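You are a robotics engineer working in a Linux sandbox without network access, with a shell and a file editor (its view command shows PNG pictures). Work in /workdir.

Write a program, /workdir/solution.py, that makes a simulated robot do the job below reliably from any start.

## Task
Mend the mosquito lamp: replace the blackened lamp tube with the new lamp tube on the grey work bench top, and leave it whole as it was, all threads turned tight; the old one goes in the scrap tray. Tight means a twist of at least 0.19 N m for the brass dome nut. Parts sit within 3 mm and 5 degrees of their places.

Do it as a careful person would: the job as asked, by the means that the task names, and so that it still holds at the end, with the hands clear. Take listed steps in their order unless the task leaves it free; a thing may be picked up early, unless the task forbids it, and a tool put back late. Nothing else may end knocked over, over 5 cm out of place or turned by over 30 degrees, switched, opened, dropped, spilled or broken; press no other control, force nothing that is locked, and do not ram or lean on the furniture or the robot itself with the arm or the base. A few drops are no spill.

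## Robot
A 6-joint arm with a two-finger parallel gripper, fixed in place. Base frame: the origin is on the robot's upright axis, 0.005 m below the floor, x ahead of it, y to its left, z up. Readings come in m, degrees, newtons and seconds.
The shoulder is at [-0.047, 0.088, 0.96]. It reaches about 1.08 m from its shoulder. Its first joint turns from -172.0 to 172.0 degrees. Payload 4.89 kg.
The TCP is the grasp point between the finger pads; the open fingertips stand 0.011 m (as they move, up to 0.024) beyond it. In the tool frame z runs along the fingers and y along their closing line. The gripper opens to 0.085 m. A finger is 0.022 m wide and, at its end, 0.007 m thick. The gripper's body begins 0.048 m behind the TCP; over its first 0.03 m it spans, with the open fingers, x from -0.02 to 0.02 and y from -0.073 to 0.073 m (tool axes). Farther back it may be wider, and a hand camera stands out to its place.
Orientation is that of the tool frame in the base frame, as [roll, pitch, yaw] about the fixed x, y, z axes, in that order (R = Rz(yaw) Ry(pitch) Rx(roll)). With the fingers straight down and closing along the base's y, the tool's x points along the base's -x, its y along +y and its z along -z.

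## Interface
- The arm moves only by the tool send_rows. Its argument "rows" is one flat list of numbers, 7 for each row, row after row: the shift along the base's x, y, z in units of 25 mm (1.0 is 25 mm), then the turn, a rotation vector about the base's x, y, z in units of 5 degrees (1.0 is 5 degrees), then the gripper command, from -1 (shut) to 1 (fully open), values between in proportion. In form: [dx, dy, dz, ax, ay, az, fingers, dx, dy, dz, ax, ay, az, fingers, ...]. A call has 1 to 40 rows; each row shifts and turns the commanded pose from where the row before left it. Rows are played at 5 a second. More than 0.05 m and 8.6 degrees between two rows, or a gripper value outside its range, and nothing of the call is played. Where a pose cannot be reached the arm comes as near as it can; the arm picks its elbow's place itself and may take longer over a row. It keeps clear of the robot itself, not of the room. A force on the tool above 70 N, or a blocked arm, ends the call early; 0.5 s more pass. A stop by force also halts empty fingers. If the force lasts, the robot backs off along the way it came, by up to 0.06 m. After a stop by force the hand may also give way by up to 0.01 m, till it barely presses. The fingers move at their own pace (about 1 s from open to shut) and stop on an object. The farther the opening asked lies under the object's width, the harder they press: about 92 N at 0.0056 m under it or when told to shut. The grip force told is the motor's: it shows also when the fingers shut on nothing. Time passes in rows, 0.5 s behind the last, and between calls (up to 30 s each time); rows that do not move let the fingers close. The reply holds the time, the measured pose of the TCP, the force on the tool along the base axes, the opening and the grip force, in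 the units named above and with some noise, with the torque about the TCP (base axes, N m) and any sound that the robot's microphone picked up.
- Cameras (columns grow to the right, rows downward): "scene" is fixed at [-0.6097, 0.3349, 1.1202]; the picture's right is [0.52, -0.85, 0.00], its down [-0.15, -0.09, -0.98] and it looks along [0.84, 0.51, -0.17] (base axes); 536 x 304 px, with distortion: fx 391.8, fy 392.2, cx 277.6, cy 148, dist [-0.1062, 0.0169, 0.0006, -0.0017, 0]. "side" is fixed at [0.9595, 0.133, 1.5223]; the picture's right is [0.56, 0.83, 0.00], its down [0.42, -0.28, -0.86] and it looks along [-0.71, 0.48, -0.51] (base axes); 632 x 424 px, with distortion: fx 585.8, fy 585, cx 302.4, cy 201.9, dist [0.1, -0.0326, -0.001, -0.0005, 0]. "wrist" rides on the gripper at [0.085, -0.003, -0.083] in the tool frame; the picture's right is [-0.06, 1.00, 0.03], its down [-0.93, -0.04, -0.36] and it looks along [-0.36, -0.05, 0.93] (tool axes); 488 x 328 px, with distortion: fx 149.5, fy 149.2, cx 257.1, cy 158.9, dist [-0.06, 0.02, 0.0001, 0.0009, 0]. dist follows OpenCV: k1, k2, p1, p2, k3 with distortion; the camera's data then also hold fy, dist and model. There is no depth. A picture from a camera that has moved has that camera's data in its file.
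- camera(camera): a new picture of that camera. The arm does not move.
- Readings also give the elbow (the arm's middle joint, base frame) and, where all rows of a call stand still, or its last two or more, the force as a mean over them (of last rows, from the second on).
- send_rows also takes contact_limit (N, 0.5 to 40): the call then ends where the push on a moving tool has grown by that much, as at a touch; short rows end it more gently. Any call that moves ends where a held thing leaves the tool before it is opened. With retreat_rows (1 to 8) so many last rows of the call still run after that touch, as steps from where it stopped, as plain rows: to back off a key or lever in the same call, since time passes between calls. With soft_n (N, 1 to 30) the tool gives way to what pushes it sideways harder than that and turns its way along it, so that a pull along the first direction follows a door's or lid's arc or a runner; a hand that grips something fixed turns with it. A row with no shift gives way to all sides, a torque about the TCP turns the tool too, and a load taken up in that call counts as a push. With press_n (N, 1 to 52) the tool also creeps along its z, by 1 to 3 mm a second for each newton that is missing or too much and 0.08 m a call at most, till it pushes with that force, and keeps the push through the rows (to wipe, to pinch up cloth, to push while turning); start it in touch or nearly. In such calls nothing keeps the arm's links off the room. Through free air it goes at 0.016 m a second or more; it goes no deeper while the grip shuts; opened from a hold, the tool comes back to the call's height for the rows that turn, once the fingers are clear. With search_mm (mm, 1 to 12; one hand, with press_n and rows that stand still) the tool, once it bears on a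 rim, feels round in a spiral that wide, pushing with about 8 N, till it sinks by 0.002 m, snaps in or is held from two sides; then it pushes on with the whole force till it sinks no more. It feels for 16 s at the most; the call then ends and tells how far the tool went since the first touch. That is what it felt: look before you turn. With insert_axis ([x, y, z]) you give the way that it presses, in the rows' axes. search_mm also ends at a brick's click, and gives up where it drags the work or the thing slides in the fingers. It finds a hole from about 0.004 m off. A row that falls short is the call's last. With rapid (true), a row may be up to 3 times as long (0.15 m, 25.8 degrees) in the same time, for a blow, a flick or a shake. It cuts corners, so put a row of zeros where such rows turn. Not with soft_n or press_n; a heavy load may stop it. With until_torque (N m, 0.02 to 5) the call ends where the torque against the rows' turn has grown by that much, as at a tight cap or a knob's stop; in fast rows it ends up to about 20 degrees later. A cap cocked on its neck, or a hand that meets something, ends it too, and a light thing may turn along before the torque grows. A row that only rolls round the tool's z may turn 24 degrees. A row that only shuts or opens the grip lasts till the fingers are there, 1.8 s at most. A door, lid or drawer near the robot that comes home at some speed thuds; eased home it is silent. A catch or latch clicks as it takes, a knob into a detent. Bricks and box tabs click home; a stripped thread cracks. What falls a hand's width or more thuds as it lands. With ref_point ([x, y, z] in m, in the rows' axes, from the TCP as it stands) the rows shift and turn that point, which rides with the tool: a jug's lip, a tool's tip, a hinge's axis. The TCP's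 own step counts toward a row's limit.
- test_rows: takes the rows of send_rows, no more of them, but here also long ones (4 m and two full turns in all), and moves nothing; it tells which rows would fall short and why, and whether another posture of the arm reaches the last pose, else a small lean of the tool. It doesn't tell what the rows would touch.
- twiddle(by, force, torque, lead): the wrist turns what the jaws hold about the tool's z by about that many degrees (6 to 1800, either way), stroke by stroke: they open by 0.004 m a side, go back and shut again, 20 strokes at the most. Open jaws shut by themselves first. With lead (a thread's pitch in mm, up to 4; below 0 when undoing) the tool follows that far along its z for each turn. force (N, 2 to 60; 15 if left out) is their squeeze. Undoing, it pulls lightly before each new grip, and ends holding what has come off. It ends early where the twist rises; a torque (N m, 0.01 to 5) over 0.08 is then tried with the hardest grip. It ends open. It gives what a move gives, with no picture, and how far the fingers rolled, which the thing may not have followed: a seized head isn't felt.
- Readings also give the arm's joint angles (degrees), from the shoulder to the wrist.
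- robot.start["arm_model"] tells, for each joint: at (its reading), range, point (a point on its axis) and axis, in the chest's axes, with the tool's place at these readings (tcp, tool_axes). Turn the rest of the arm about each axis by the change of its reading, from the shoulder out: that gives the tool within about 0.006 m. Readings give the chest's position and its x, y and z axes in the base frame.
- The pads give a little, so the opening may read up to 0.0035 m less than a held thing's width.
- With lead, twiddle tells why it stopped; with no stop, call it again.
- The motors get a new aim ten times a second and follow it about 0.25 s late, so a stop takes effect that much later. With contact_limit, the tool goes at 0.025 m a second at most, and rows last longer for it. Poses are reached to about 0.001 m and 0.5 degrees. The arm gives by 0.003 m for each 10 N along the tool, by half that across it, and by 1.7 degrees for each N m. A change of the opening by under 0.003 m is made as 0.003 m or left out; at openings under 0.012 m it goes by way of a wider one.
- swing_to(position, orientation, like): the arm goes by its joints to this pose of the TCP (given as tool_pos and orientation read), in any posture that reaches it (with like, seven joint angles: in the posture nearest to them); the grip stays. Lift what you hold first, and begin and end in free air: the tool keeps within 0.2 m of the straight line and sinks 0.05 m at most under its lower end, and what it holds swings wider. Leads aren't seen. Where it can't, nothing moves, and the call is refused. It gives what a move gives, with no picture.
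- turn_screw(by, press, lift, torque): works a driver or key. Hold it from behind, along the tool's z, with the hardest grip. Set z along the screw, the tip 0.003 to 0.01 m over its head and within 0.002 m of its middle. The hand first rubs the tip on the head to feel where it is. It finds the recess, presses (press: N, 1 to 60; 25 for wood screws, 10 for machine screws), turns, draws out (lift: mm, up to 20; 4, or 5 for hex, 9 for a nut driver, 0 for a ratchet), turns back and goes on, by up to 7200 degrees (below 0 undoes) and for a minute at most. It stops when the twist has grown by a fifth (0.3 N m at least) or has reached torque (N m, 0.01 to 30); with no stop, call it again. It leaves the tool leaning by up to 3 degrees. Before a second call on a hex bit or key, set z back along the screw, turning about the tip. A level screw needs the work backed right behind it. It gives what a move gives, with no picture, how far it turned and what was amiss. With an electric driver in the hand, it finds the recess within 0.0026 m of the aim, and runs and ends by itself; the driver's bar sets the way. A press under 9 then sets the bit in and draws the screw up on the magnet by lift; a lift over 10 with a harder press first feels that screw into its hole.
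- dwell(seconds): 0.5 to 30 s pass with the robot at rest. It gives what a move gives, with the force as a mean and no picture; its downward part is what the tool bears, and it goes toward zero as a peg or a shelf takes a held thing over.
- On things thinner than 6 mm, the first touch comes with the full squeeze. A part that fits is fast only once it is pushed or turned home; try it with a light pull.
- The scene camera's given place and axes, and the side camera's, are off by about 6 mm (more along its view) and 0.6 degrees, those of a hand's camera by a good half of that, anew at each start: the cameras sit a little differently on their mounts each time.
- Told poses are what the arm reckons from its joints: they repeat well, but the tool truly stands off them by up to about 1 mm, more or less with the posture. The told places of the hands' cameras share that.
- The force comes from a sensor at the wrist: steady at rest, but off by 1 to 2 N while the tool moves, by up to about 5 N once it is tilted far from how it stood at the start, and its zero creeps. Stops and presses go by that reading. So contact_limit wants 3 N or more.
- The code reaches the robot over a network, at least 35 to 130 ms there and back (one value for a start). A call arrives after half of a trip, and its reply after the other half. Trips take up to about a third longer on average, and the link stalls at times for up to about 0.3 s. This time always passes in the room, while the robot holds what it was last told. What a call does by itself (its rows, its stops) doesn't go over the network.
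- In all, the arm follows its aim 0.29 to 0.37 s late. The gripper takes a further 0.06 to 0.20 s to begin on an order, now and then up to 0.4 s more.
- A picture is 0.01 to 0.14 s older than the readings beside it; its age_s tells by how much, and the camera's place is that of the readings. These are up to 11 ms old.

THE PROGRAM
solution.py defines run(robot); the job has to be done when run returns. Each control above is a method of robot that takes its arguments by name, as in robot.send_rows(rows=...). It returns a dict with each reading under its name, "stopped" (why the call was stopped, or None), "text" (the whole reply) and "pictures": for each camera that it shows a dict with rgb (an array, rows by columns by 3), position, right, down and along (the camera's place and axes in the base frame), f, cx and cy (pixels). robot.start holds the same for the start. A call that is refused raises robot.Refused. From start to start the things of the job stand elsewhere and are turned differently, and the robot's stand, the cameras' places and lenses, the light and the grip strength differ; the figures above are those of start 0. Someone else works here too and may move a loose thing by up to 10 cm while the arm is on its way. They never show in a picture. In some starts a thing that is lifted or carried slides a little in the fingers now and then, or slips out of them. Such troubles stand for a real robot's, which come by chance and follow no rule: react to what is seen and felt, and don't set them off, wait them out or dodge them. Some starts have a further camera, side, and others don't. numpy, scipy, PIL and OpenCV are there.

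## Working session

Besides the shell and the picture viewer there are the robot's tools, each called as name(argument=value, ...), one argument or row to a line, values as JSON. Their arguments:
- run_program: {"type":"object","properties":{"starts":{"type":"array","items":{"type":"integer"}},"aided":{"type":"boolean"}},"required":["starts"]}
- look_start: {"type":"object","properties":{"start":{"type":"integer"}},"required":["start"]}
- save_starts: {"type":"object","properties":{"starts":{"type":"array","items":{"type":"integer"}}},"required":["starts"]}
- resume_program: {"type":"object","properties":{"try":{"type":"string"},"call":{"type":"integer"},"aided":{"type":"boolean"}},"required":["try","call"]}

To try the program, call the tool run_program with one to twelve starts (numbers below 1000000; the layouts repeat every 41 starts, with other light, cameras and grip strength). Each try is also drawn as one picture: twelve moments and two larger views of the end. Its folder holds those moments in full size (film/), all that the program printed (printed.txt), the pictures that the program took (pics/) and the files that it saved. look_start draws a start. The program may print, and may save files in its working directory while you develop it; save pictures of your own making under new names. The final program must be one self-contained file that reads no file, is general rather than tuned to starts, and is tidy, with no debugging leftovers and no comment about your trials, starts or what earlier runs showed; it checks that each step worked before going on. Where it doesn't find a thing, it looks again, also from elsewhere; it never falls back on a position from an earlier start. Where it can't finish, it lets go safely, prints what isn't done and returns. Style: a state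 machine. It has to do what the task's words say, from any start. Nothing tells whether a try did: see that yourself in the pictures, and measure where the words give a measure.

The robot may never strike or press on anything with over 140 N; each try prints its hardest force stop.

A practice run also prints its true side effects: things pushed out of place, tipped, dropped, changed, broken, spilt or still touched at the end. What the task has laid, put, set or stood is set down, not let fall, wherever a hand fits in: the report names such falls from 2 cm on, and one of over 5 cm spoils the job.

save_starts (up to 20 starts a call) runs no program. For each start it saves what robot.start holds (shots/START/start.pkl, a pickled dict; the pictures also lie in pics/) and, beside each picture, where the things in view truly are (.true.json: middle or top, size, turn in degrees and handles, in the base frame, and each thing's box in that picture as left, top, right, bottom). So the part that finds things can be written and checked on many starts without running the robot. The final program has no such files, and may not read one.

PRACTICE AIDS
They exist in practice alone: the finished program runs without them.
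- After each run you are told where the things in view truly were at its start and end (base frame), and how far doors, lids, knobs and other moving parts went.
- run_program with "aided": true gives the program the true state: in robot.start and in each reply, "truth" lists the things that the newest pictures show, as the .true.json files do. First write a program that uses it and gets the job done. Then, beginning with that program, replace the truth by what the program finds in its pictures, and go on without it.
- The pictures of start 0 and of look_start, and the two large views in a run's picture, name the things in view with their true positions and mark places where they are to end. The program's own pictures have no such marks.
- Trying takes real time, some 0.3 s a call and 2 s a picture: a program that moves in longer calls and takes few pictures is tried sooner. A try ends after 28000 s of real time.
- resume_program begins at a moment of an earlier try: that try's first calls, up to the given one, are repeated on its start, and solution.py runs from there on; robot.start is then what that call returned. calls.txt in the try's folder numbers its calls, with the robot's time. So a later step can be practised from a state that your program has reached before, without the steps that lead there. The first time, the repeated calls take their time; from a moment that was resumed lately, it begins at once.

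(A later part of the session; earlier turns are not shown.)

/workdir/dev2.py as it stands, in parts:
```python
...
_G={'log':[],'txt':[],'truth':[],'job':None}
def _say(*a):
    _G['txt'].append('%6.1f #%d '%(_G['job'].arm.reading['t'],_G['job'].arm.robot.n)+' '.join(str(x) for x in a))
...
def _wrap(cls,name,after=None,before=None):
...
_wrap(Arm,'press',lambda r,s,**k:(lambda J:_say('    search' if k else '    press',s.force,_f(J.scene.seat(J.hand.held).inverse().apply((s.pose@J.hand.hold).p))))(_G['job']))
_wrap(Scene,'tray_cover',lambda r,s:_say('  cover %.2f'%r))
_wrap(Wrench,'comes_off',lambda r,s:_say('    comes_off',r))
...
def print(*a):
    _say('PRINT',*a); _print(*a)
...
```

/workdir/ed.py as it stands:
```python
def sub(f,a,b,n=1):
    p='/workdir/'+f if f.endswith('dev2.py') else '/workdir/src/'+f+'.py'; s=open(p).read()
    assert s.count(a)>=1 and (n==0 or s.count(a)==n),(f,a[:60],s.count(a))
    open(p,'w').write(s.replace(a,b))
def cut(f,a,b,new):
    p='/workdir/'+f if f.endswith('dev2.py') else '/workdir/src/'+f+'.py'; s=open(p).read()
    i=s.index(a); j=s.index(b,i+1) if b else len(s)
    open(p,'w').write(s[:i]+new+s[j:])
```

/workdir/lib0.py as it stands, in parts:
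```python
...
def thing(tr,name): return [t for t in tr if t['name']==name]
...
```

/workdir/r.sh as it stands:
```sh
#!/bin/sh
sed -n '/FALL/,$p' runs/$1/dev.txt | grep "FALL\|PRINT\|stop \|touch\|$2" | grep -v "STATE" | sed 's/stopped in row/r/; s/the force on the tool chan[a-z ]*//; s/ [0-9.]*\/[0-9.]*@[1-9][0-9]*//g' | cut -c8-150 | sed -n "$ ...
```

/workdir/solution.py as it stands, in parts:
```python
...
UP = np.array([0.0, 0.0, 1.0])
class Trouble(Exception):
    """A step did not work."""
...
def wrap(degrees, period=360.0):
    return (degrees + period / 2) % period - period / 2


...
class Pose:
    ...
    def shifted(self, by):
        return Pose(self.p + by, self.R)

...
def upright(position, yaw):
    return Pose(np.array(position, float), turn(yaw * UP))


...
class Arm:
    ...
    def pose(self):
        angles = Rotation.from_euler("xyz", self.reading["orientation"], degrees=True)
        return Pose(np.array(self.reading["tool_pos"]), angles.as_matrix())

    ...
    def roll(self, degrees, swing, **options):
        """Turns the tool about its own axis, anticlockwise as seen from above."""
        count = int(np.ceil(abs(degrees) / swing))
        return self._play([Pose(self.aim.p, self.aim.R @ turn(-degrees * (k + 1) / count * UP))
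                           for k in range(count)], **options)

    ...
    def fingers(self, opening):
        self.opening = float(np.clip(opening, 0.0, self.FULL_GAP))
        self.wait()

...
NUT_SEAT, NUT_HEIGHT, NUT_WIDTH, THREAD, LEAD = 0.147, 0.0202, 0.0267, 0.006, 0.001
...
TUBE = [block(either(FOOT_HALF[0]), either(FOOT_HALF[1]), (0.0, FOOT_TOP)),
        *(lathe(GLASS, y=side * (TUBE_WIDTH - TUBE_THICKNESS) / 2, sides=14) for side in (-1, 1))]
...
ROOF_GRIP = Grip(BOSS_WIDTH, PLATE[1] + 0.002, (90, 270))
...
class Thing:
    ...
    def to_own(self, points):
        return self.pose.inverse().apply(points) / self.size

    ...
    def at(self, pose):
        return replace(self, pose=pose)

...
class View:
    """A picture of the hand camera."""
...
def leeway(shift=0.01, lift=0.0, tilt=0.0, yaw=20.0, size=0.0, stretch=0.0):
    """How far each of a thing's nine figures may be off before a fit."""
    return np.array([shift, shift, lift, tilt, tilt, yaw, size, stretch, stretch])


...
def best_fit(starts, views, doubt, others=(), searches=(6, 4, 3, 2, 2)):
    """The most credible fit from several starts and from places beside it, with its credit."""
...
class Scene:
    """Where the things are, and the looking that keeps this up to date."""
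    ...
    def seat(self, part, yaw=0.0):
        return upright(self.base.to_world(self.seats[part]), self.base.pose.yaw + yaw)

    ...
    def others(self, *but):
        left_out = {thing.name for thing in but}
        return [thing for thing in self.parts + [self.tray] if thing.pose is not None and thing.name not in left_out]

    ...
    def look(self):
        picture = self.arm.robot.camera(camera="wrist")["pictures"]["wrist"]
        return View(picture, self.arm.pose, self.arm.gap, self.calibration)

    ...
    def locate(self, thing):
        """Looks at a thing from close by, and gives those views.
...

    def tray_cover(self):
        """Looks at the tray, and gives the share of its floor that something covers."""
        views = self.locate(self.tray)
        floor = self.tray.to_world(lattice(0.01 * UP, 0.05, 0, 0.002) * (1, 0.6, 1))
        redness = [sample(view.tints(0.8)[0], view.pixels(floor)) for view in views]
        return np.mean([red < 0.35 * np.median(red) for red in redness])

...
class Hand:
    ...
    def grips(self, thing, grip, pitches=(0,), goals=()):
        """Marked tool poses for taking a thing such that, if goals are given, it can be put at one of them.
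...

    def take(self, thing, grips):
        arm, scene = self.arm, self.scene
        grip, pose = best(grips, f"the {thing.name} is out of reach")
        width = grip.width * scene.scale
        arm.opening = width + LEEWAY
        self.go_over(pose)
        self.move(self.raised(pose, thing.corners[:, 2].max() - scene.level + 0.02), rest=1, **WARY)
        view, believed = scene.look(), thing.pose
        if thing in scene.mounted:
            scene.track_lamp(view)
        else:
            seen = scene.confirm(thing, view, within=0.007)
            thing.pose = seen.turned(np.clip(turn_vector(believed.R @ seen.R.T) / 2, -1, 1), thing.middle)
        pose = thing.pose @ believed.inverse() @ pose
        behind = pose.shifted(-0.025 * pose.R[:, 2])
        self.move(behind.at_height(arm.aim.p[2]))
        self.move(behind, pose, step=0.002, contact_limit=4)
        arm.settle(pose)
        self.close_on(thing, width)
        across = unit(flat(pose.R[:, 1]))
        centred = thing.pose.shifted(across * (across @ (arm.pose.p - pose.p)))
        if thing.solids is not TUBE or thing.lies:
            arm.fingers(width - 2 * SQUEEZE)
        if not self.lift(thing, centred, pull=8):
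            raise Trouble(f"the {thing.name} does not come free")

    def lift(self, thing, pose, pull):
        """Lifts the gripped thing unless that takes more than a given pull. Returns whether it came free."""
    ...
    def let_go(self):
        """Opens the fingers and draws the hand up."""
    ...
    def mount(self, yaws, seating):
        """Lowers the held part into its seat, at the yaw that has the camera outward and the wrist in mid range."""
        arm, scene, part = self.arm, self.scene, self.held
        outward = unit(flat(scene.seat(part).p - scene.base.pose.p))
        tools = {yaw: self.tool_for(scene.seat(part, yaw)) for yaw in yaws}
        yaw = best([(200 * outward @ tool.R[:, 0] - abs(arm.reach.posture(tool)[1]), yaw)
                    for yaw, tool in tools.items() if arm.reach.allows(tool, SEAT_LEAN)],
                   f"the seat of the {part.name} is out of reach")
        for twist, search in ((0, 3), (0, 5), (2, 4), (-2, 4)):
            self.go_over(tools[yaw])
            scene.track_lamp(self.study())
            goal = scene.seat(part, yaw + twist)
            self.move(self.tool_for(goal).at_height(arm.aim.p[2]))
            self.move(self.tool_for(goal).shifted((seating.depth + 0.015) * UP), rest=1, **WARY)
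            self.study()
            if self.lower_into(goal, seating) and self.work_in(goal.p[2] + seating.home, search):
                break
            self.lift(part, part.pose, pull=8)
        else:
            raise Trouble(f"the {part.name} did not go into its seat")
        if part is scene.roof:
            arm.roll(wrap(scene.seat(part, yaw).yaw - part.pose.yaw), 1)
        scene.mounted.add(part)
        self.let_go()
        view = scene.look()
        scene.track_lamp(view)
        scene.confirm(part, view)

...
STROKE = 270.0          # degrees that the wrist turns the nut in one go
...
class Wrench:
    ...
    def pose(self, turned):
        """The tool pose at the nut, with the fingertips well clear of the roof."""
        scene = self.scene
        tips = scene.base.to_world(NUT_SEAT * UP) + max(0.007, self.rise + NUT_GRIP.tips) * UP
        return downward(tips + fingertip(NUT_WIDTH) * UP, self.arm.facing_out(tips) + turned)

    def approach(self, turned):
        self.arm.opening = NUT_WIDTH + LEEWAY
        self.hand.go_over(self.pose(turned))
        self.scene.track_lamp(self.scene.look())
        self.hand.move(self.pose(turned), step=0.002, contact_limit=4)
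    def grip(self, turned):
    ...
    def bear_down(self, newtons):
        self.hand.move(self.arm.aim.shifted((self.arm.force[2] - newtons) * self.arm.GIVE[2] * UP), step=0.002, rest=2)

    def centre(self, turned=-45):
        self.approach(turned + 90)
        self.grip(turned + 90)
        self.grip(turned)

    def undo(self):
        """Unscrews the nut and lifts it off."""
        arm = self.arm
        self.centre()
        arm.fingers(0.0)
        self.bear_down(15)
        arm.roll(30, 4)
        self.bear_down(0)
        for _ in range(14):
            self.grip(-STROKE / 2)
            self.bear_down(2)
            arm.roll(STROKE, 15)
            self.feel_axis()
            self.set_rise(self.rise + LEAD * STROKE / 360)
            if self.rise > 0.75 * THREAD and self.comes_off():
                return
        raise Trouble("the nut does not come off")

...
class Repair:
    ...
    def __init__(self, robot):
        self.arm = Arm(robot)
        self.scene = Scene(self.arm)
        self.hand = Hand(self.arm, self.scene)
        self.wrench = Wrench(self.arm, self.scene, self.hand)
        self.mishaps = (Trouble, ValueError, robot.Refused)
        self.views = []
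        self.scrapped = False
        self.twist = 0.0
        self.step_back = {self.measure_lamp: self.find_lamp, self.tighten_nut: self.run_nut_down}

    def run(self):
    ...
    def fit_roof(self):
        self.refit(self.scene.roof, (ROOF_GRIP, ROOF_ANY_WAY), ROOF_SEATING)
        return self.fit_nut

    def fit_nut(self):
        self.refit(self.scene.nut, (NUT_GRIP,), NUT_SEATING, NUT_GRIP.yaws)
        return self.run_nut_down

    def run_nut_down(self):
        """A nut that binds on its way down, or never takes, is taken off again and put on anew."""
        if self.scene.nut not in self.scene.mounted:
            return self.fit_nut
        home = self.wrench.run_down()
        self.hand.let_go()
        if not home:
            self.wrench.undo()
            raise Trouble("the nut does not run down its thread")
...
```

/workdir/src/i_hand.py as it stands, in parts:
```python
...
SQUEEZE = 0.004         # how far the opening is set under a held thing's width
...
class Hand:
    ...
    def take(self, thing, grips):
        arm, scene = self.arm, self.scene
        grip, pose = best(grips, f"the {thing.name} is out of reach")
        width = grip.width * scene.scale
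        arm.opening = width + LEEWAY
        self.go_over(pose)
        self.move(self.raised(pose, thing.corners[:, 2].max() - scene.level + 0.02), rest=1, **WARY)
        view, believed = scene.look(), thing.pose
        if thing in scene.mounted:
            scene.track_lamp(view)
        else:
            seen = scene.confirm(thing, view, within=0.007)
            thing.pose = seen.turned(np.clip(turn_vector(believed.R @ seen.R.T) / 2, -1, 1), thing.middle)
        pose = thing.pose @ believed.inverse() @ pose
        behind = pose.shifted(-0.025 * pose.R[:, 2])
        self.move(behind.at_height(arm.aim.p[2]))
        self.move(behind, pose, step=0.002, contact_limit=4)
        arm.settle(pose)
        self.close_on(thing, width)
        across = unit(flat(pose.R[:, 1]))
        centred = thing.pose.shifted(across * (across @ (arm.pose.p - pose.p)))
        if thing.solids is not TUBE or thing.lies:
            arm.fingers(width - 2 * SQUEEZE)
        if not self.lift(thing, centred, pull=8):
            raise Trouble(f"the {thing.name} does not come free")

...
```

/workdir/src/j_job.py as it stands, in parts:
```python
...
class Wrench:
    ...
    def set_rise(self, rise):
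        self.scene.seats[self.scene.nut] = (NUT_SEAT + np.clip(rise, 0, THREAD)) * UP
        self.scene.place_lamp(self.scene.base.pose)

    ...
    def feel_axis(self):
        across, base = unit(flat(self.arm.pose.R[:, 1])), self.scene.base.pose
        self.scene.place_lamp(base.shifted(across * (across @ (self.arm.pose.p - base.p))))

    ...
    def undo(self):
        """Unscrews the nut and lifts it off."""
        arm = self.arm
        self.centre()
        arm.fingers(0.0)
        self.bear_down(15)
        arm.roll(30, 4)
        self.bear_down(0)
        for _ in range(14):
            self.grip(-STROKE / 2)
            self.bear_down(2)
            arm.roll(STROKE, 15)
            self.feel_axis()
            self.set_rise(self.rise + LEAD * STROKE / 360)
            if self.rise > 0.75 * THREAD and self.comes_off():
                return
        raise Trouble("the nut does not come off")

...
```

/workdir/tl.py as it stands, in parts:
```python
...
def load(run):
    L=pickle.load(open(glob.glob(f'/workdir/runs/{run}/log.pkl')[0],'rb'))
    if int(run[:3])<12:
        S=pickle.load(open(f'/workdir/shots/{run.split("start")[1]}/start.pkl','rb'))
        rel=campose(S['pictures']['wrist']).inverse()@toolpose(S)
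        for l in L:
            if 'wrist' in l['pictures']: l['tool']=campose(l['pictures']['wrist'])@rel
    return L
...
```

```bash
cd /workdir && python - <<'E'
import json,numpy as np
for n in (360,363,371,376):
    j=json.load(open('runs/058_start409/pics/%d_wrist.json'%n)); print(n,'hand yaw %.1f'%np.degrees(np.arctan2(j['right'][1],j['right'][0])))
E
cat t42.py | head -30
cat > t69.py <<'E'
import glob,pickle,numpy as np,sys
from solution import *
class A: pass
def scene_at(e):
    S=Scene(A()); S.calibration.mount=e['mount'].copy(); S.calibration.grey=e['grey']; S.level=e['level']
    S.mounted=set()
    for t in S.parts+[S.tray]:
        if t.name in e['belief']:
            p,R,s,m=e['belief'][t.name]; t.pose=Pose(p,R); t.size=s
    for t in S.parts:
        if t.name in e['belief'] and e['belief'][t.name][3]: S.mounted.add(t); S.seats[t]=S.base.to_own(t.pose.p)
    return S
def view(e,S): return View(e['pictures']['wrist'],Pose(np.array(e['tool_pos']),Rotation.from_euler('xyz',e['orientation'],degrees=True).as_matrix()),e['finger_gap'],S.calibration)
if __name__=='__main__':
  out=[]
  for d in sorted(sum((glob.glob('runs/%s_*'%r) for r in sys.argv[1:]),[])):
    L=pickle.load(open(d+'/log.pkl','rb'))
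    idx=[i for i,e in enumerate(L) if e['tag']=='tighten_nut'][-2:]
    if len(idx)<2: continue
    S=scene_at(L[idx[1]]); V=[view(L[i],S) for i in idx]; T={t['name']:t for t in L[idx[1]]['truth'] if 'centre' in t}
    row=[]
    for th,n in ((S.base,'mosquito lamp base'),(S.roof,'lamp roof')):
        for off in (0,4):
            sc,f=best_fit([th.at(th.pose@upright(0*UP,off+k)) for k in (-3,0,3)],V,leeway(shift=0.002,yaw=5),S.others(th),searches=(4,3,2,2))
            row+=[wrap(f.pose.yaw-T[n]['yaw'],180)]
        row+=[sc]
    out.append(row)
    if max(abs(row[0]-row[3]),abs(row[1]-row[4]))>1.0: print(d[5:],np.round(row,2))
  out=np.array(out); print(len(out),out.mean(0).round(2),out.std(0).round(2),(out[:,0]-out[:,3]).std())
E
python t69.py 045 047 048 053 057
```

```text
360 hand yaw 151.1
363 hand yaw 151.6
371 hand yaw 151.6
376 hand yaw 151.2
# replay every recognise call offline; with 'm' pretend that the belief is off by up to 10 cm
from t31 import *; import re
moved='m' in sys.argv; rng=np.random.default_rng(1)
runs=[r.split('/')[-1] for p in sys.argv[1:] for r in sorted(glob.glob('runs/'+p))]
n=bad=0
for run in runs:
    try: L,S,H,_=rebuild(run,'fit_new_tube',0)
    except IndexError: continue
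    for line in open(f'runs/{run}/dev.txt'):
        m=re.search(r'recognise (.*?) pic (\d+) (\d+)',line)
        if not m: continue
        name,i,k=m.group(1),int(m.group(2)),int(m.group(3)); l=L[i]
        if l['tag']=='survey_bench' or run.endswith('270') and i>84: continue
        if name in('lamp base','scrap tray') and rng.random()<0.8: continue
        S.mounted=set()
        for t in S.parts+[S.tray]:
            if t.name in l['belief']:
                p,R,size,mo=l['belief'][t.name]; t.pose=Pose(p,R); t.size=size
                if mo: S.mounted.add(t)
        for t in S.mounted: S.seats[t]=S.base.to_own(t.pose.p)
        th=[t for t in S.parts+[S.tray] if t.name==name][0]
        T=truth_of(l,th); true=np.array(T['centre']) if T else th.middle
        if moved:
            if th in S.mounted: continue
            th.pose=th.pose.turned(rng.uniform(-30,30)*UP,th.pose.p).shifted(rng.uniform(0.01,0.1)*heading(rng.uniform(0,360)))
        V=[mkview(x,S.calibration) for x in L[i-k+1:i+1]]
        t0=time.time(); f=S.recognise(th,V,th.middle,0.13); n+=1
        e=span(f.middle-true)*1e3 if f else None
        c=credit(f,V,S.subject(th)[1]) if f else 0
        if not f or e>4 or c<0.45 or T and name!="dome nut" and abs(wrap(f.pose.yaw-T["yaw"],180))>5: bad+=1; print(run,i,name,'err',e and round(e,1),'credit %.2f'%c,'belief off %.0f'%(span(th.middle-true)*1e3),'%.1fs'%(time.time()-t0),flush=True)
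045_start297 [ 1.13  1.15  0.8  -0.44 -0.4   0.77]
045_start299 [ 0.83  0.86  0.81 -0.49 -0.47  0.62]
053_start351 [ 0.73  0.71  0.84 -0.36 -0.35  0.82]
057_start78 [-0.76 -0.72  0.81  0.35  0.36  0.74]
51 [ 0.09  0.12  0.81 -0.11 -0.08  0.72] [0.39 0.39 0.04 0.3  0.3  0.04] 0.4751231116799382
```

```bash
cd /workdir && python - <<'E'
from ed import *
sub('h_scene','''    def tray_cover(self):''','''    def roof_skew(self):
        """Looks at the lamp, and gives the angle by which its roof is turned against its base."""
        views, found = self.locate(self.base), {}
        for part in (self.roof, self.base):
            starts = [part.at(part.pose @ upright(0 * UP, yaw)) for yaw in (-4, 0, 4)]
            found[part] = best_fit(starts, views, leeway(0.002, yaw=5), self.others(part), (4, 3, 2, 2))[1] or part
        return wrap(found[self.roof].pose.yaw - found[self.base].pose.yaw)

    def tray_cover(self):''')
sub('i_hand','''    def take(self, thing, grips):
        arm, scene = self.arm, self.scene
''','''    def grasp(self, thing, grips):
        """Shuts the fingers on a thing by the best of the marked grips. Returns the pose that it then has."""
        arm, scene = self.arm, self.scene
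''')
sub('i_hand','''        if not self.lift(thing, centred, pull=8):
''','''        return centred

    def take(self, thing, grips):
        if not self.lift(thing, self.grasp(thing, grips), pull=8):
''')
sub('i_hand','''        if part is scene.roof:
            arm.roll(wrap(scene.seat(part, yaw).yaw - part.pose.yaw), 1)
''','')
sub('j_job','''    def undo(self):
        """Unscrews the nut and lifts it off."""
        arm = self.arm
        self.centre()
        arm.fingers(0.0)
        self.bear_down(15)
        arm.roll(30, 4)
        self.bear_down(0)
        for _ in range(14):
            self.grip(-STROKE / 2)
            self.bear_down(2)
            arm.roll(STROKE, 15)
''','''    def loosen(self):
        self.centre()
        self.arm.fingers(0.0)
        self.bear_down(15)
        self.arm.roll(30, 4)
        self.bear_down(0)

    def undo(self):
        """Unscrews the nut and lifts it off."""
        self.loosen()
        for _ in range(14):
            self.grip(-STROKE / 2)
            self.bear_down(2)
            self.arm.roll(STROKE, 15)
''')
sub('j_job','''        self.step_back = {self.measure_lamp: self.find_lamp, self.tighten_nut: self.run_nut_down}
''','''        self.step_back = {self.measure_lamp: self.find_lamp, self.tighten_nut: self.run_nut_down,
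                          self.inspect: self.square_roof}
''')
sub('j_job','''ROOF_SEATING)
        return self.fit_nut
''','''ROOF_SEATING)
        return self.square_roof

    def square_roof(self):
        """The roof has some play on the cage, so it is turned till it is in line with the base."""
        scene, hand = self.scene, self.hand
        for near_enough in (1.5, 1.5, 2.0, 3.0):
            skew = scene.roof_skew()
            if abs(skew) < near_enough:
                return self.fit_nut
            hand.grasp(scene.roof, hand.grips(scene.roof, ROOF_GRIP))
            self.arm.roll(-skew, 1)
            hand.let_go()
        raise Trouble("the roof does not stay in line with the base")
''')
sub('j_job','''        scene = self.scene
        view = scene.look()
        for part in (scene.roof, scene.nut):
''','''        scene = self.scene
        if abs(scene.roof_skew()) > 3.8:
            self.twist = 0.0
            self.wrench.loosen()
            raise Trouble("the roof has turned out of line under the nut")
        view = scene.look()
        for part in (scene.roof, scene.nut):
''')
sub('dev2.py','''_wrap(Scene,'tray_cover',''','''def _sk(r,s):
    T={t['name']:t for t in _G['truth'] if 'centre' in t}
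    _say('  skew %.1f'%r,*([wrap(T[n]['yaw']-T['mosquito lamp base']['yaw'],180) for n in ('lamp roof','lamp cage') if n in T] if 'mosquito lamp base' in T else []))
_wrap(Scene,'roof_skew',_sk)
_wrap(Scene,'tray_cover',''')
E
cat > dev7.py <<'E'

# ===== practice only: skew the roof to try the squaring
_G['sk']=set()
def _skew(tag,deg):
    def f(s):
        if tag not in _G['sk']:
            _G['sk'].add(tag)
            s.hand.grasp(s.scene.roof,s.hand.grips(s.scene.roof,ROOF_GRIP)); s.arm.roll(deg,1); s.hand.let_go(); _say('SKEWED',deg)
    return f
_sg=np.random.choice([-1,1])
_wrap(Repair,'square_roof',before=_skew('a',5*_sg))
_wrap(Repair,'run_nut_down',before=_skew('b',-5*_sg))
E
awk 'length>120' src/*.py; cat src/*.py dev2.py dev7.py > solution.py; python -c "import solution"
```

```text
(no output)
```

run_program(
  starts=[409,400,37,15],
  aided=true,
)

```text
start 409: the program ran to its end; ended at 1235 s after 593 calls; force stops 0; side effects: none; picture: runs/059_start409/film.png
truly, at the start (base frame, m): mosquito lamp base middle [0.501, 0.609, 0.811], turned -25.0 degrees; lamp tube middle [0.499, 0.759, 0.78], turned -45.0 degrees; lamp tube middle [0.481, 0.619, 0.799], turned -25.0 degrees; lamp cage middle [0.501, 0.609, 0.806], turned -25.0 degrees; lamp roof middle [0.501, 0.609, 0.866], turned -25.0 degrees; brass dome nut middle [0.501, 0.609, 0.888], turned -25.0 degrees; blackened lamp tube middle [0.522, 0.6, 0.799], turned -25.0 degrees; scrap tray top [0.722, 0.58, 0.736], turned -46.0 degrees
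truly, at the end (base frame, m): mosquito lamp base middle [0.501, 0.61, 0.811], turned -25.0 degrees; lamp tube middle [0.521, 0.601, 0.799], turned -25.0 degrees; lamp tube middle [0.481, 0.619, 0.799], turned -25.0 degrees; lamp cage middle [0.501, 0.609, 0.806], turned -26.0 degrees; lamp roof middle [0.501, 0.609, 0.866], turned -25.0 degrees; brass dome nut middle [0.501, 0.61, 0.888], turned -77.0 degrees; blackened lamp tube middle [0.729, 0.57, 0.743], turned 134.0 degrees; scrap tray top [0.722, 0.58, 0.736], turned -46.0 degrees; scrap tray middle [0.722, 0.58, 0.745], turned -46.0 degrees; tennis ball middle [0.294, 0.787, 0.769], turned -52.0 degrees; lamp leaflet middle [0.689, 0.895, 0.873], turned -34.0 degrees; brown lost property dish middle [0.294, 0.787, 0.745], turned -52.0 degrees
inspect: the roof has turned out of line under the nut
The lamp is mended; its nut took a twist of 0.31 N m.

start 400: the program ran to its end; ended at 1243 s after 608 calls; force stops 1, the hardest at 70 N; side effects: none; picture: runs/059_start400/film.png
truly, at the start (base frame, m): mosquito lamp base middle [0.005, 0.825, 0.825], turned 41.0 degrees; lamp tube middle [-0.076, 0.618, 0.794], turned 74.0 degrees; lamp tube middle [-0.011, 0.811, 0.813], turned 41.0 degrees; lamp cage middle [0.005, 0.825, 0.82], turned 41.0 degrees; lamp roof middle [0.005, 0.825, 0.879], turned 41.0 degrees; brass dome nut middle [0.005, 0.825, 0.901], turned -158.0 degrees; blackened lamp tube middle [0.022, 0.84, 0.813], turned 41.0 degrees; scrap tray top [0.05, 0.63, 0.751], turned 100.0 degrees; scrap tray middle [0.05, 0.63, 0.761], turned 100.0 degrees; tennis ball middle [-0.262, 0.607, 0.784], turned -24.0 degrees; brown lost property dish middle [-0.262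, 0.607, 0.759], turned -24.0 degrees
truly, at the end (base frame, m): mosquito lamp base middle [0.005, 0.826, 0.825], turned 41.0 degrees; lamp tube middle [0.023, 0.841, 0.813], turned -139.0 degrees; lamp tube middle [-0.011, 0.812, 0.813], turned 41.0 degrees; lamp cage middle [0.005, 0.826, 0.82], turned 40.0 degrees; lamp roof middle [0.005, 0.826, 0.879], turned 41.0 degrees; brass dome nut middle [0.005, 0.826, 0.901], turned 89.0 degrees; blackened lamp tube middle [0.05, 0.634, 0.758], turned -81.0 degrees; scrap tray top [0.05, 0.629, 0.751], turned 100.0 degrees; lamp leaflet middle [-0.022, 1.052, 0.883], turned -5.0 degrees; scrap tray middle [0.05, 0.629, 0.761], turned 100.0 degrees
inspect: the roof has turned out of line under the nut
The lamp is mended; its nut took a twist of 0.30 N m.

start 37: the program ran to its end; ended at 1499 s after 708 calls; force stops 0; side effects: none; picture: runs/059_start37/film.png
truly, at the start (base frame, m): mosquito lamp base middle [0.288, 0.865, 0.829], turned -40.0 degrees; lamp tube middle [0.19, 0.755, 0.797], turned 161.0 degrees; lamp tube middle [0.271, 0.88, 0.817], turned -40.0 degrees; lamp cage middle [0.288, 0.865, 0.823], turned -40.0 degrees; lamp roof middle [0.288, 0.865, 0.884], turned -40.0 degrees; brass dome nut middle [0.288, 0.865, 0.905], turned -40.0 degrees; blackened lamp tube middle [0.305, 0.851, 0.817], turned -40.0 degrees; scrap tray top [0.472, 0.617, 0.754], turned -122.0 degrees
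truly, at the end (base frame, m): mosquito lamp base middle [0.288, 0.866, 0.829], turned -44.0 degrees; lamp tube middle [0.305, 0.851, 0.817], turned -44.0 degrees; lamp tube middle [0.272, 0.882, 0.817], turned -43.0 degrees; lamp cage middle [0.288, 0.866, 0.823], turned -43.0 degrees; lamp roof middle [0.289, 0.866, 0.884], turned -43.0 degrees; brass dome nut middle [0.288, 0.866, 0.905], turned -21.0 degrees; blackened lamp tube middle [0.476, 0.621, 0.761], turned 57.0 degrees; scrap tray top [0.472, 0.617, 0.754], turned -122.0 degrees; pink pump middle [0.145, 1.004, 0.814], turned -34.0 degrees; yellow pump head middle [0.143, 0.912, 0.761], turned -3.0 degrees; lamp leaflet middle [0.545, 0.894, 0.882], turned -33.0 degrees; yellow pump middle [0.099, 1.035, 0.814], turned -34.0 degrees; tennis ball middle [0.075, 0.79, 0.786], turned -25.0 degrees; brown lost property dish middle [0.075, 0.79, 0.762], turned -25.0 degrees; teal pump head middle [0.08, 0.931, 0.761], turned 7.0 degrees; teal pump middle [0.053, 1.066, 0.814], turned -34.0 degrees
fit_roof: the roof is not where it was
inspect: the roof has turned out of line under the nut
square_roof: the roof does not stay in line with the base
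The lamp is mended; its nut took a twist of 0.29 N m.

start 15: the program ran to its end; ended at 1213 s after 590 calls; force stops 0; side effects: none; picture: runs/059_start15/film.png
truly, at the start (base frame, m): mosquito lamp base middle [0.014, 0.886, 0.823], turned 2.0 degrees; lamp tube middle [-0.004, 0.779, 0.792], turned 136.0 degrees; lamp tube middle [-0.007, 0.886, 0.811], turned 2.0 degrees; lamp cage middle [0.014, 0.886, 0.818], turned 2.0 degrees; lamp roof middle [0.014, 0.886, 0.877], turned 2.0 degrees; brass dome nut middle [0.014, 0.886, 0.898], turned -128.0 degrees; blackened lamp tube middle [0.036, 0.887, 0.811], turned 2.0 degrees; scrap tray top [0.18, 0.883, 0.749], turned 15.0 degrees; tennis ball middle [-0.327, 0.688, 0.783], turned 7.0 degrees; brown lost property dish middle [-0.327, 0.688, 0.759], turned 7.0 degrees; thumb nut middle [-0.446, 0.7, 0.756], turned 15.0 degrees
truly, at the end (base frame, m): mosquito lamp base middle [0.017, 0.887, 0.823], turned 3.0 degrees; lamp tube middle [0.038, 0.889, 0.811], turned -177.0 degrees; lamp tube middle [-0.005, 0.885, 0.811], turned 3.0 degrees; lamp cage middle [0.016, 0.887, 0.818], turned 2.0 degrees; lamp roof middle [0.017, 0.887, 0.876], turned 2.0 degrees; brass dome nut middle [0.017, 0.887, 0.898], turned 54.0 degrees; blackened lamp tube middle [0.177, 0.882, 0.756], turned 15.0 degrees; scrap tray top [0.183, 0.884, 0.749], turned 16.0 degrees; lamp leaflet middle [-0.039, 1.097, 0.883], turned 3.0 degrees; scrap tray middle [0.183, 0.884, 0.759], turned 16.0 degrees
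inspect: the roof has turned out of line under the nut
The lamp is mended; its nut took a twist of 0.49 N m.
```

```bash
cd /workdir && for s in 400 37 409 15; do echo == $s; sed -n '/SKEWED/,$p' runs/059_start$s/dev.txt | grep "skew\|SKEW\|wrench\|PRINT\|stop \|STATE\|close" | grep -v "STATE rec\|STATE empty"| sed 's/stopped in row/r/; s/the force on the tool chan[a-z ]*//' | cut -c8-125; done | head -150; grep -n "stop " runs/059_start400/dev.txt | grep -v "changed by\|torque grew" | head
```

```text
== 400
#312 SKEWED 5
#312 STATE square_roof
#316   skew 4.0 5.0 2.0
#326   close roof gap-w 0.1 32.2 [ 0.13  0.56 -0.13] j6 -51
#334   skew 0.1 1.0 2.0
#334 STATE fit_nut
#345   close dome nut gap-w 0.1 32.1 [0.57 0.21 0.43] j6 -28
#359       stop r 12: [0.7, 0.1, -0.4] z 0.1769 
#375   close roof gap-w 0.1 32.6 [ 0.31  0.11 -0.06] j6 -47
#376       stop r 2: the force on the tool passed its limit at 70 N (the  [0.3, 0.2, -0.4] z 0.1558 
#379 SKEWED -5
#379 STATE run_nut_down
#460       stop r 3: the torque grew by the amount asked; the commanded p [0.4, 0.8, -0.6] z 0.1751 
#460   wrench run_down True rise 0.0 axis 0.1 0.2 0.1 0.1 0.2 0.1 0.1 0.3 0.2 0.1 0.2 0.0 0.0 0.3 0.2 0.1 0.0 0.2 0.1 
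#462 STATE tighten_nut
#485   wrench tighten 0.31999999999999995 rise 0.0 axis 0.1 0.3 0.04 -0.03 0.02 0.09 0.29 0.34 [ 0.32  0.16 -0.12] 0.1
#489 STATE inspect
#493   skew -4.5 -4.0 0.0
#509 PRINT inspect: the roof has turned out of line under the nut
#517 STATE square_roof
#521   skew -4.1 -4.0 0.0
#528   close roof gap-w 0.1 28.3 [-0.37 -0.46  0.77] j6 -43
#536   skew -0.7 0.0 0.0
#536 STATE fit_nut
#540 STATE run_nut_down
#564       stop r 6: the torque grew by the amount asked; the commanded p [0.1, 1.2, -0.4] z 0.1751 
#564   wrench run_down True rise 0.0 axis 0.4 0.3 0.1 0.2 0.0 0.1 [ 0.1  1.2 -0.4] 40.0 ERR[-0.9 -0.3 0.5] yaw 0.3 til
#566 STATE tighten_nut
#596   wrench tighten 0.30000000000000004 rise 0.0 axis 0.2 0.1 0.17 0.09 0.01 -0.04 0.11 0.34 0.20 0.28 0.31 [ 0.38  
#600 STATE inspect
#604   skew -0.6 0.0 -1.0
#606 PRINT The lamp is mended; its nut took a twist of 0.30 N m.
== 37
#313 SKEWED -5
#313 STATE square_roof
#317   skew -4.4 -5.0 -1.0
#327   close roof gap-w 0.1 17.0 [ 0.72  0.25 -0.01] j6 21
#335   skew 0.5 0.0 -1.0
#335 STATE fit_nut
#346   close dome nut gap-w 0.2 17.5 [0.39 0.85 0.11] j6 2
#360       stop r 13: [1.3, 2.0, 0.6] z 0.1776 
#373   close roof gap-w 0.1 17.2 [ 0.77  0.59 -0.26] j6 16
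#377 SKEWED 5
#377 STATE run_nut_down
#442       stop r 25: the torque grew by the amount asked; the commanded  [0.4, 2.7, 1.0] z 0.1762 
#442   wrench run_down True rise 1.0 axis 0.1 0.2 0.3 0.1 0.1 0.2 0.1 0.1 0.1 0.1 0.1 0.2 0.2 0.1 0.1 0.1 [0.4 2.7 1. 
#444 STATE tighten_nut
#477   wrench tighten 0.29000000000000004 rise 1.0 axis 0.3 0.3 0.21 0.23 0.22 0.20 0.18 0.20 0.27 0.17 0.32 0.33 0.33
#481 STATE inspect
#485   skew 4.9 5.0 1.0
#502 PRINT inspect: the roof has turned out of line under the nut
#510 STATE square_roof
#514   skew 4.8 5.0 1.0
#521   close roof gap-w 0.1 20.4 [0.79 0.29 0.03] j6 12
#529   skew 4.7 5.0 2.0
#537   close roof gap-w 0.1 17.0 [0.64 0.92 0.19] j6 16
#545   skew 4.3 4.0 2.0
#555   close roof gap-w 0.1 17.0 [1.03 0.74 0.13] j6 17
#563   skew 3.8 4.0 2.0
#570   close roof gap-w 0.1 17.5 [0.88 1.   0.3 ] j6 17
#574 PRINT square_roof: the roof does not stay in line with the base
#581 STATE square_roof
#585   skew 3.5 4.0 2.0
#592   close roof gap-w 0.1 17.4 [0.85 0.48 0.29] j6 17
#600   skew 3.2 3.0 2.0
#610   close roof gap-w 0.1 16.8 [1.61 0.22 0.18] j6 18
#618   skew 2.8 3.0 2.0
#625   close roof gap-w 0.1 16.9 [0.34 0.25 0.6 ] j6 18
#633   skew 0.9 1.0 1.0
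#633 STATE fit_nut
#637 STATE run_nut_down
#661       stop r 4: the torque grew by the amount asked; the commanded p [1.9, 1.8, -0.1] z 0.1769 
#661   wrench run_down True rise 0.9 axis 0.1 0.3 0.5 0.3 0.1 0.1 [ 1.9  1.8 -0.1] 17.5 ERR[0.6 -0.2 0.2] yaw 0.3 tilt
#663 STATE tighten_nut
#696   wrench tighten 0.29 rise 0.9 axis 0.0 0.3 0.17 0.16 0.13 0.09 0.15 0.12 0.17 0.25 0.29 0.30 0.23 [ 0.47  0.65 -
#700 STATE inspect
#704   skew 1.0 1.0 1.0
#706 PRINT The lamp is mended; its nut took a twist of 0.29 N m.
== 409
#315 SKEWED 5
#315 STATE square_roof
#319   skew 4.0 5.0 1.0
#326   close roof gap-w -0.0 19.0 [-0.02  0.2   0.31] j6 -22
#334   skew -0.1 0.0 1.0
#334 STATE fit_nut
#346   close dome nut gap-w 0.1 20.0 [ 0.3  -0.01  0.5 ] j6 1
#357       stop r 8: [0.2, -0.3, -0.3] z 0.1845 
#369   close roof gap-w -0.0 19.5 [-0.16  0.24  0.12] j6 -21
#373 SKEWED -5
#373 STATE run_nut_down
#453       stop r 31: the torque grew by the amount asked; the commanded  [0.8, 0.2, 0.1] z 0.1749 
#453   wrench run_down True rise 0.0 axis 0.2 0.4 0.2 0.0 0.2 0.1 0.2 0.2 0.1 0.1 0.1 0.0 0.0 0.1 0.2 0.1 0.1 0.1 0.0 
#455 STATE tighten_nut
#478   wrench tighten 0.30000000000000004 rise 0.0 axis 0.1 0.1 0.07 0.16 0.15 0.23 0.28 0.31 [-0.04 -0.12 -0.45] 0.1 
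#482 STATE inspect
#486   skew -5.0 -5.0 -1.0
#501 PRINT inspect: the roof has turned out of line under the nut
#509 STATE square_roof
#513   skew -5.1 -5.0 -1.0
#523   close roof gap-w -0.0 18.9 [-0.26  0.21  0.31] j6 -16
#531   skew -0.1 0.0 -1.0
#531 STATE fit_nut
#535 STATE run_nut_down
#553       stop r 6: the torque grew by the amount asked; the commanded p [0.7, 0.6, 0.6] z 0.1753 
#553   wrench run_down True rise 0.0 axis 0.0 0.2 0.1 0.1 0.0 0.0 [0.7 0.6 0.6] 16.2 ERR[0.2 0.7 0.1] yaw 0.1 tilt 0.0
#555 STATE tighten_nut
#581   wrench tighten 0.31 rise 0.0 axis 0.1 0.1 0.17 0.18 0.20 0.28 0.30 0.32 [ 0.55  0.03 -0.02] 0.1 ERR[0.2 0.5 0.1
#585 STATE inspect
#589   skew -0.2 0.0 -1.0
#591 PRINT The lamp is mended; its nut took a twist of 0.31 N m.
== 15
#308 SKEWED 5
#308 STATE square_roof
#312   skew 0.9 1.0 0.0
#312 STATE fit_nut
#323   close dome nut gap-w -0.1 17.5 [0.69 0.11 0.  ] j6 -12
#334       stop r 12: [-0.2, 0.0, -0.1] z 0.1739 
#347   close roof gap-w -0.1 17.3 [-0.17  0.54  0.51] j6 -9
#351 SKEWED -5
#351 STATE run_nut_down
#435       stop r 8: the torque grew by the amount asked; the commanded p [0.0, 0.8, 1.2] z 0.1734 
#435   wrench run_down True rise 0.0 axis 0.0 0.1 0.0 0.1 0.1 0.0 0.1 0.2 0.2 0.1 0.2 0.2 0.1 0.0 0.0 0.2 0.1 0.0 0.0 
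#437 STATE tighten_nut
#465   wrench tighten 0.41000000000000003 rise 0.0 axis 0.2 0.1 -0.09 0.20 0.20 0.05 0.26 0.30 0.16 0.35 0.15 0.38 0.4
#469 STATE inspect
#473   skew -4.8 -4.0 -1.0
#490 PRINT inspect: the roof has turned out of line under the nut
#498 STATE square_roof
#502   skew -4.8 -4.0 -1.0
#509   close roof gap-w -0.1 19.7 [-1.84  0.56  0.08] j6 -9
#517   skew -0.8 -1.0 -2.0
#517 STATE fit_nut
#521 STATE run_nut_down
#542       stop r 3: the torque grew by the amount asked; the commanded p [-0.5, 2.2, 1.7] z 0.1736 
#542   wrench run_down True rise 0.0 axis 0.9 0.8 0.1 0.5 0.1 0.0 [-0.5  2.2  1.7] 22.2 ERR[-0.7 0.3 -0.1] yaw -1.2 ti
#544 STATE tighten_nut
#578   wrench tighten 0.49 rise 0.0 axis 0.0 0.0 0.05 0.02 0.01 0.10 0.00 -0.02 0.05 0.32 0.13 0.46 0.48 [0.3  0.25 0.
#582 STATE inspect
#586   skew -0.9 -1.0 -1.0
#588 PRINT The lamp is mended; its nut took a twist of 0.49 N m.
128: 795.7 #376       stop stopped in row 2: the force on the tool passed its limit at 70 N (the  [0.3, 0.2, -0.4] z 0.1558 
```

```bash
cd /workdir && python - <<'E'
from ed import *
cut('i_hand','''        centred = thing.pose.shifted(across''','''            raise Trouble(f"the {thing.name} does not come free")''','''        return thing.pose.shifted(across * (across @ (arm.pose.p - pose.p)))

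    def take(self, thing, grips):
        pose = self.grasp(thing, grips)
        if thing.solids is not TUBE or thing.lies:
            self.arm.fingers(self.arm.opening - SQUEEZE)
        if not self.lift(thing, pose, pull=8):
''')
cut('j_job','''    def loosen(self):''','''            if self.rise > 0.75''','''    def back_off(self):
        """Unscrews the nut by one stroke."""
        self.grip(-STROKE / 2)
        self.bear_down(2)
        self.arm.roll(STROKE, 15)
        self.feel_axis()
        self.set_rise(self.rise + LEAD * STROKE / 360)

    def loosen(self):
        self.centre()
        self.arm.fingers(0.0)
        self.bear_down(15)
        self.arm.roll(30, 4)
        self.bear_down(0)
        self.back_off()

    def undo(self):
        """Unscrews the nut and lifts it off."""
        self.loosen()
        for _ in range(13):
            self.back_off()
''')
E
sed -n '/def grasp/,/def lift/p' src/i_hand.py; sed -n '/def back_off/,/def comes_off/p' src/j_job.py; awk 'length>120' src/*.py; cat src/*.py dev2.py dev7.py > solution.py; python -c "import solution"
```

```text
    def grasp(self, thing, grips):
        """Shuts the fingers on a thing by the best of the marked grips. Returns the pose that it then has."""
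        arm, scene = self.arm, self.scene
        grip, pose = best(grips, f"the {thing.name} is out of reach")
        width = grip.width * scene.scale
        arm.opening = width + LEEWAY
        self.go_over(pose)
        self.move(self.raised(pose, thing.corners[:, 2].max() - scene.level + 0.02), rest=1, **WARY)
        view, believed = scene.look(), thing.pose
        if thing in scene.mounted:
            scene.track_lamp(view)
        else:
            seen = scene.confirm(thing, view, within=0.007)
            thing.pose = seen.turned(np.clip(turn_vector(believed.R @ seen.R.T) / 2, -1, 1), thing.middle)
        pose = thing.pose @ believed.inverse() @ pose
        behind = pose.shifted(-0.025 * pose.R[:, 2])
        self.move(behind.at_height(arm.aim.p[2]))
        self.move(behind, pose, step=0.002, contact_limit=4)
        arm.settle(pose)
        self.close_on(thing, width)
        across = unit(flat(pose.R[:, 1]))
        return thing.pose.shifted(across * (across @ (arm.pose.p - pose.p)))

    def take(self, thing, grips):
        pose = self.grasp(thing, grips)
        if thing.solids is not TUBE or thing.lies:
            self.arm.fingers(self.arm.opening - SQUEEZE)
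        if not self.lift(thing, pose, pull=8):
            raise Trouble(f"the {thing.name} does not come free")

    def lift(self, thing, pose, pull):
    def back_off(self):
        """Unscrews the nut by one stroke."""
        self.grip(-STROKE / 2)
        self.bear_down(2)
        self.arm.roll(STROKE, 15)
        self.feel_axis()
        self.set_rise(self.rise + LEAD * STROKE / 360)

    def loosen(self):
        self.centre()
        self.arm.fingers(0.0)
        self.bear_down(15)
        self.arm.roll(30, 4)
        self.bear_down(0)
        self.back_off()

    def undo(self):
        """Unscrews the nut and lifts it off."""
        self.loosen()
        for _ in range(13):
            self.back_off()
            if self.rise > 0.75 * THREAD and self.comes_off():
                return
        raise Trouble("the nut does not come off")

    def comes_off(self):
```

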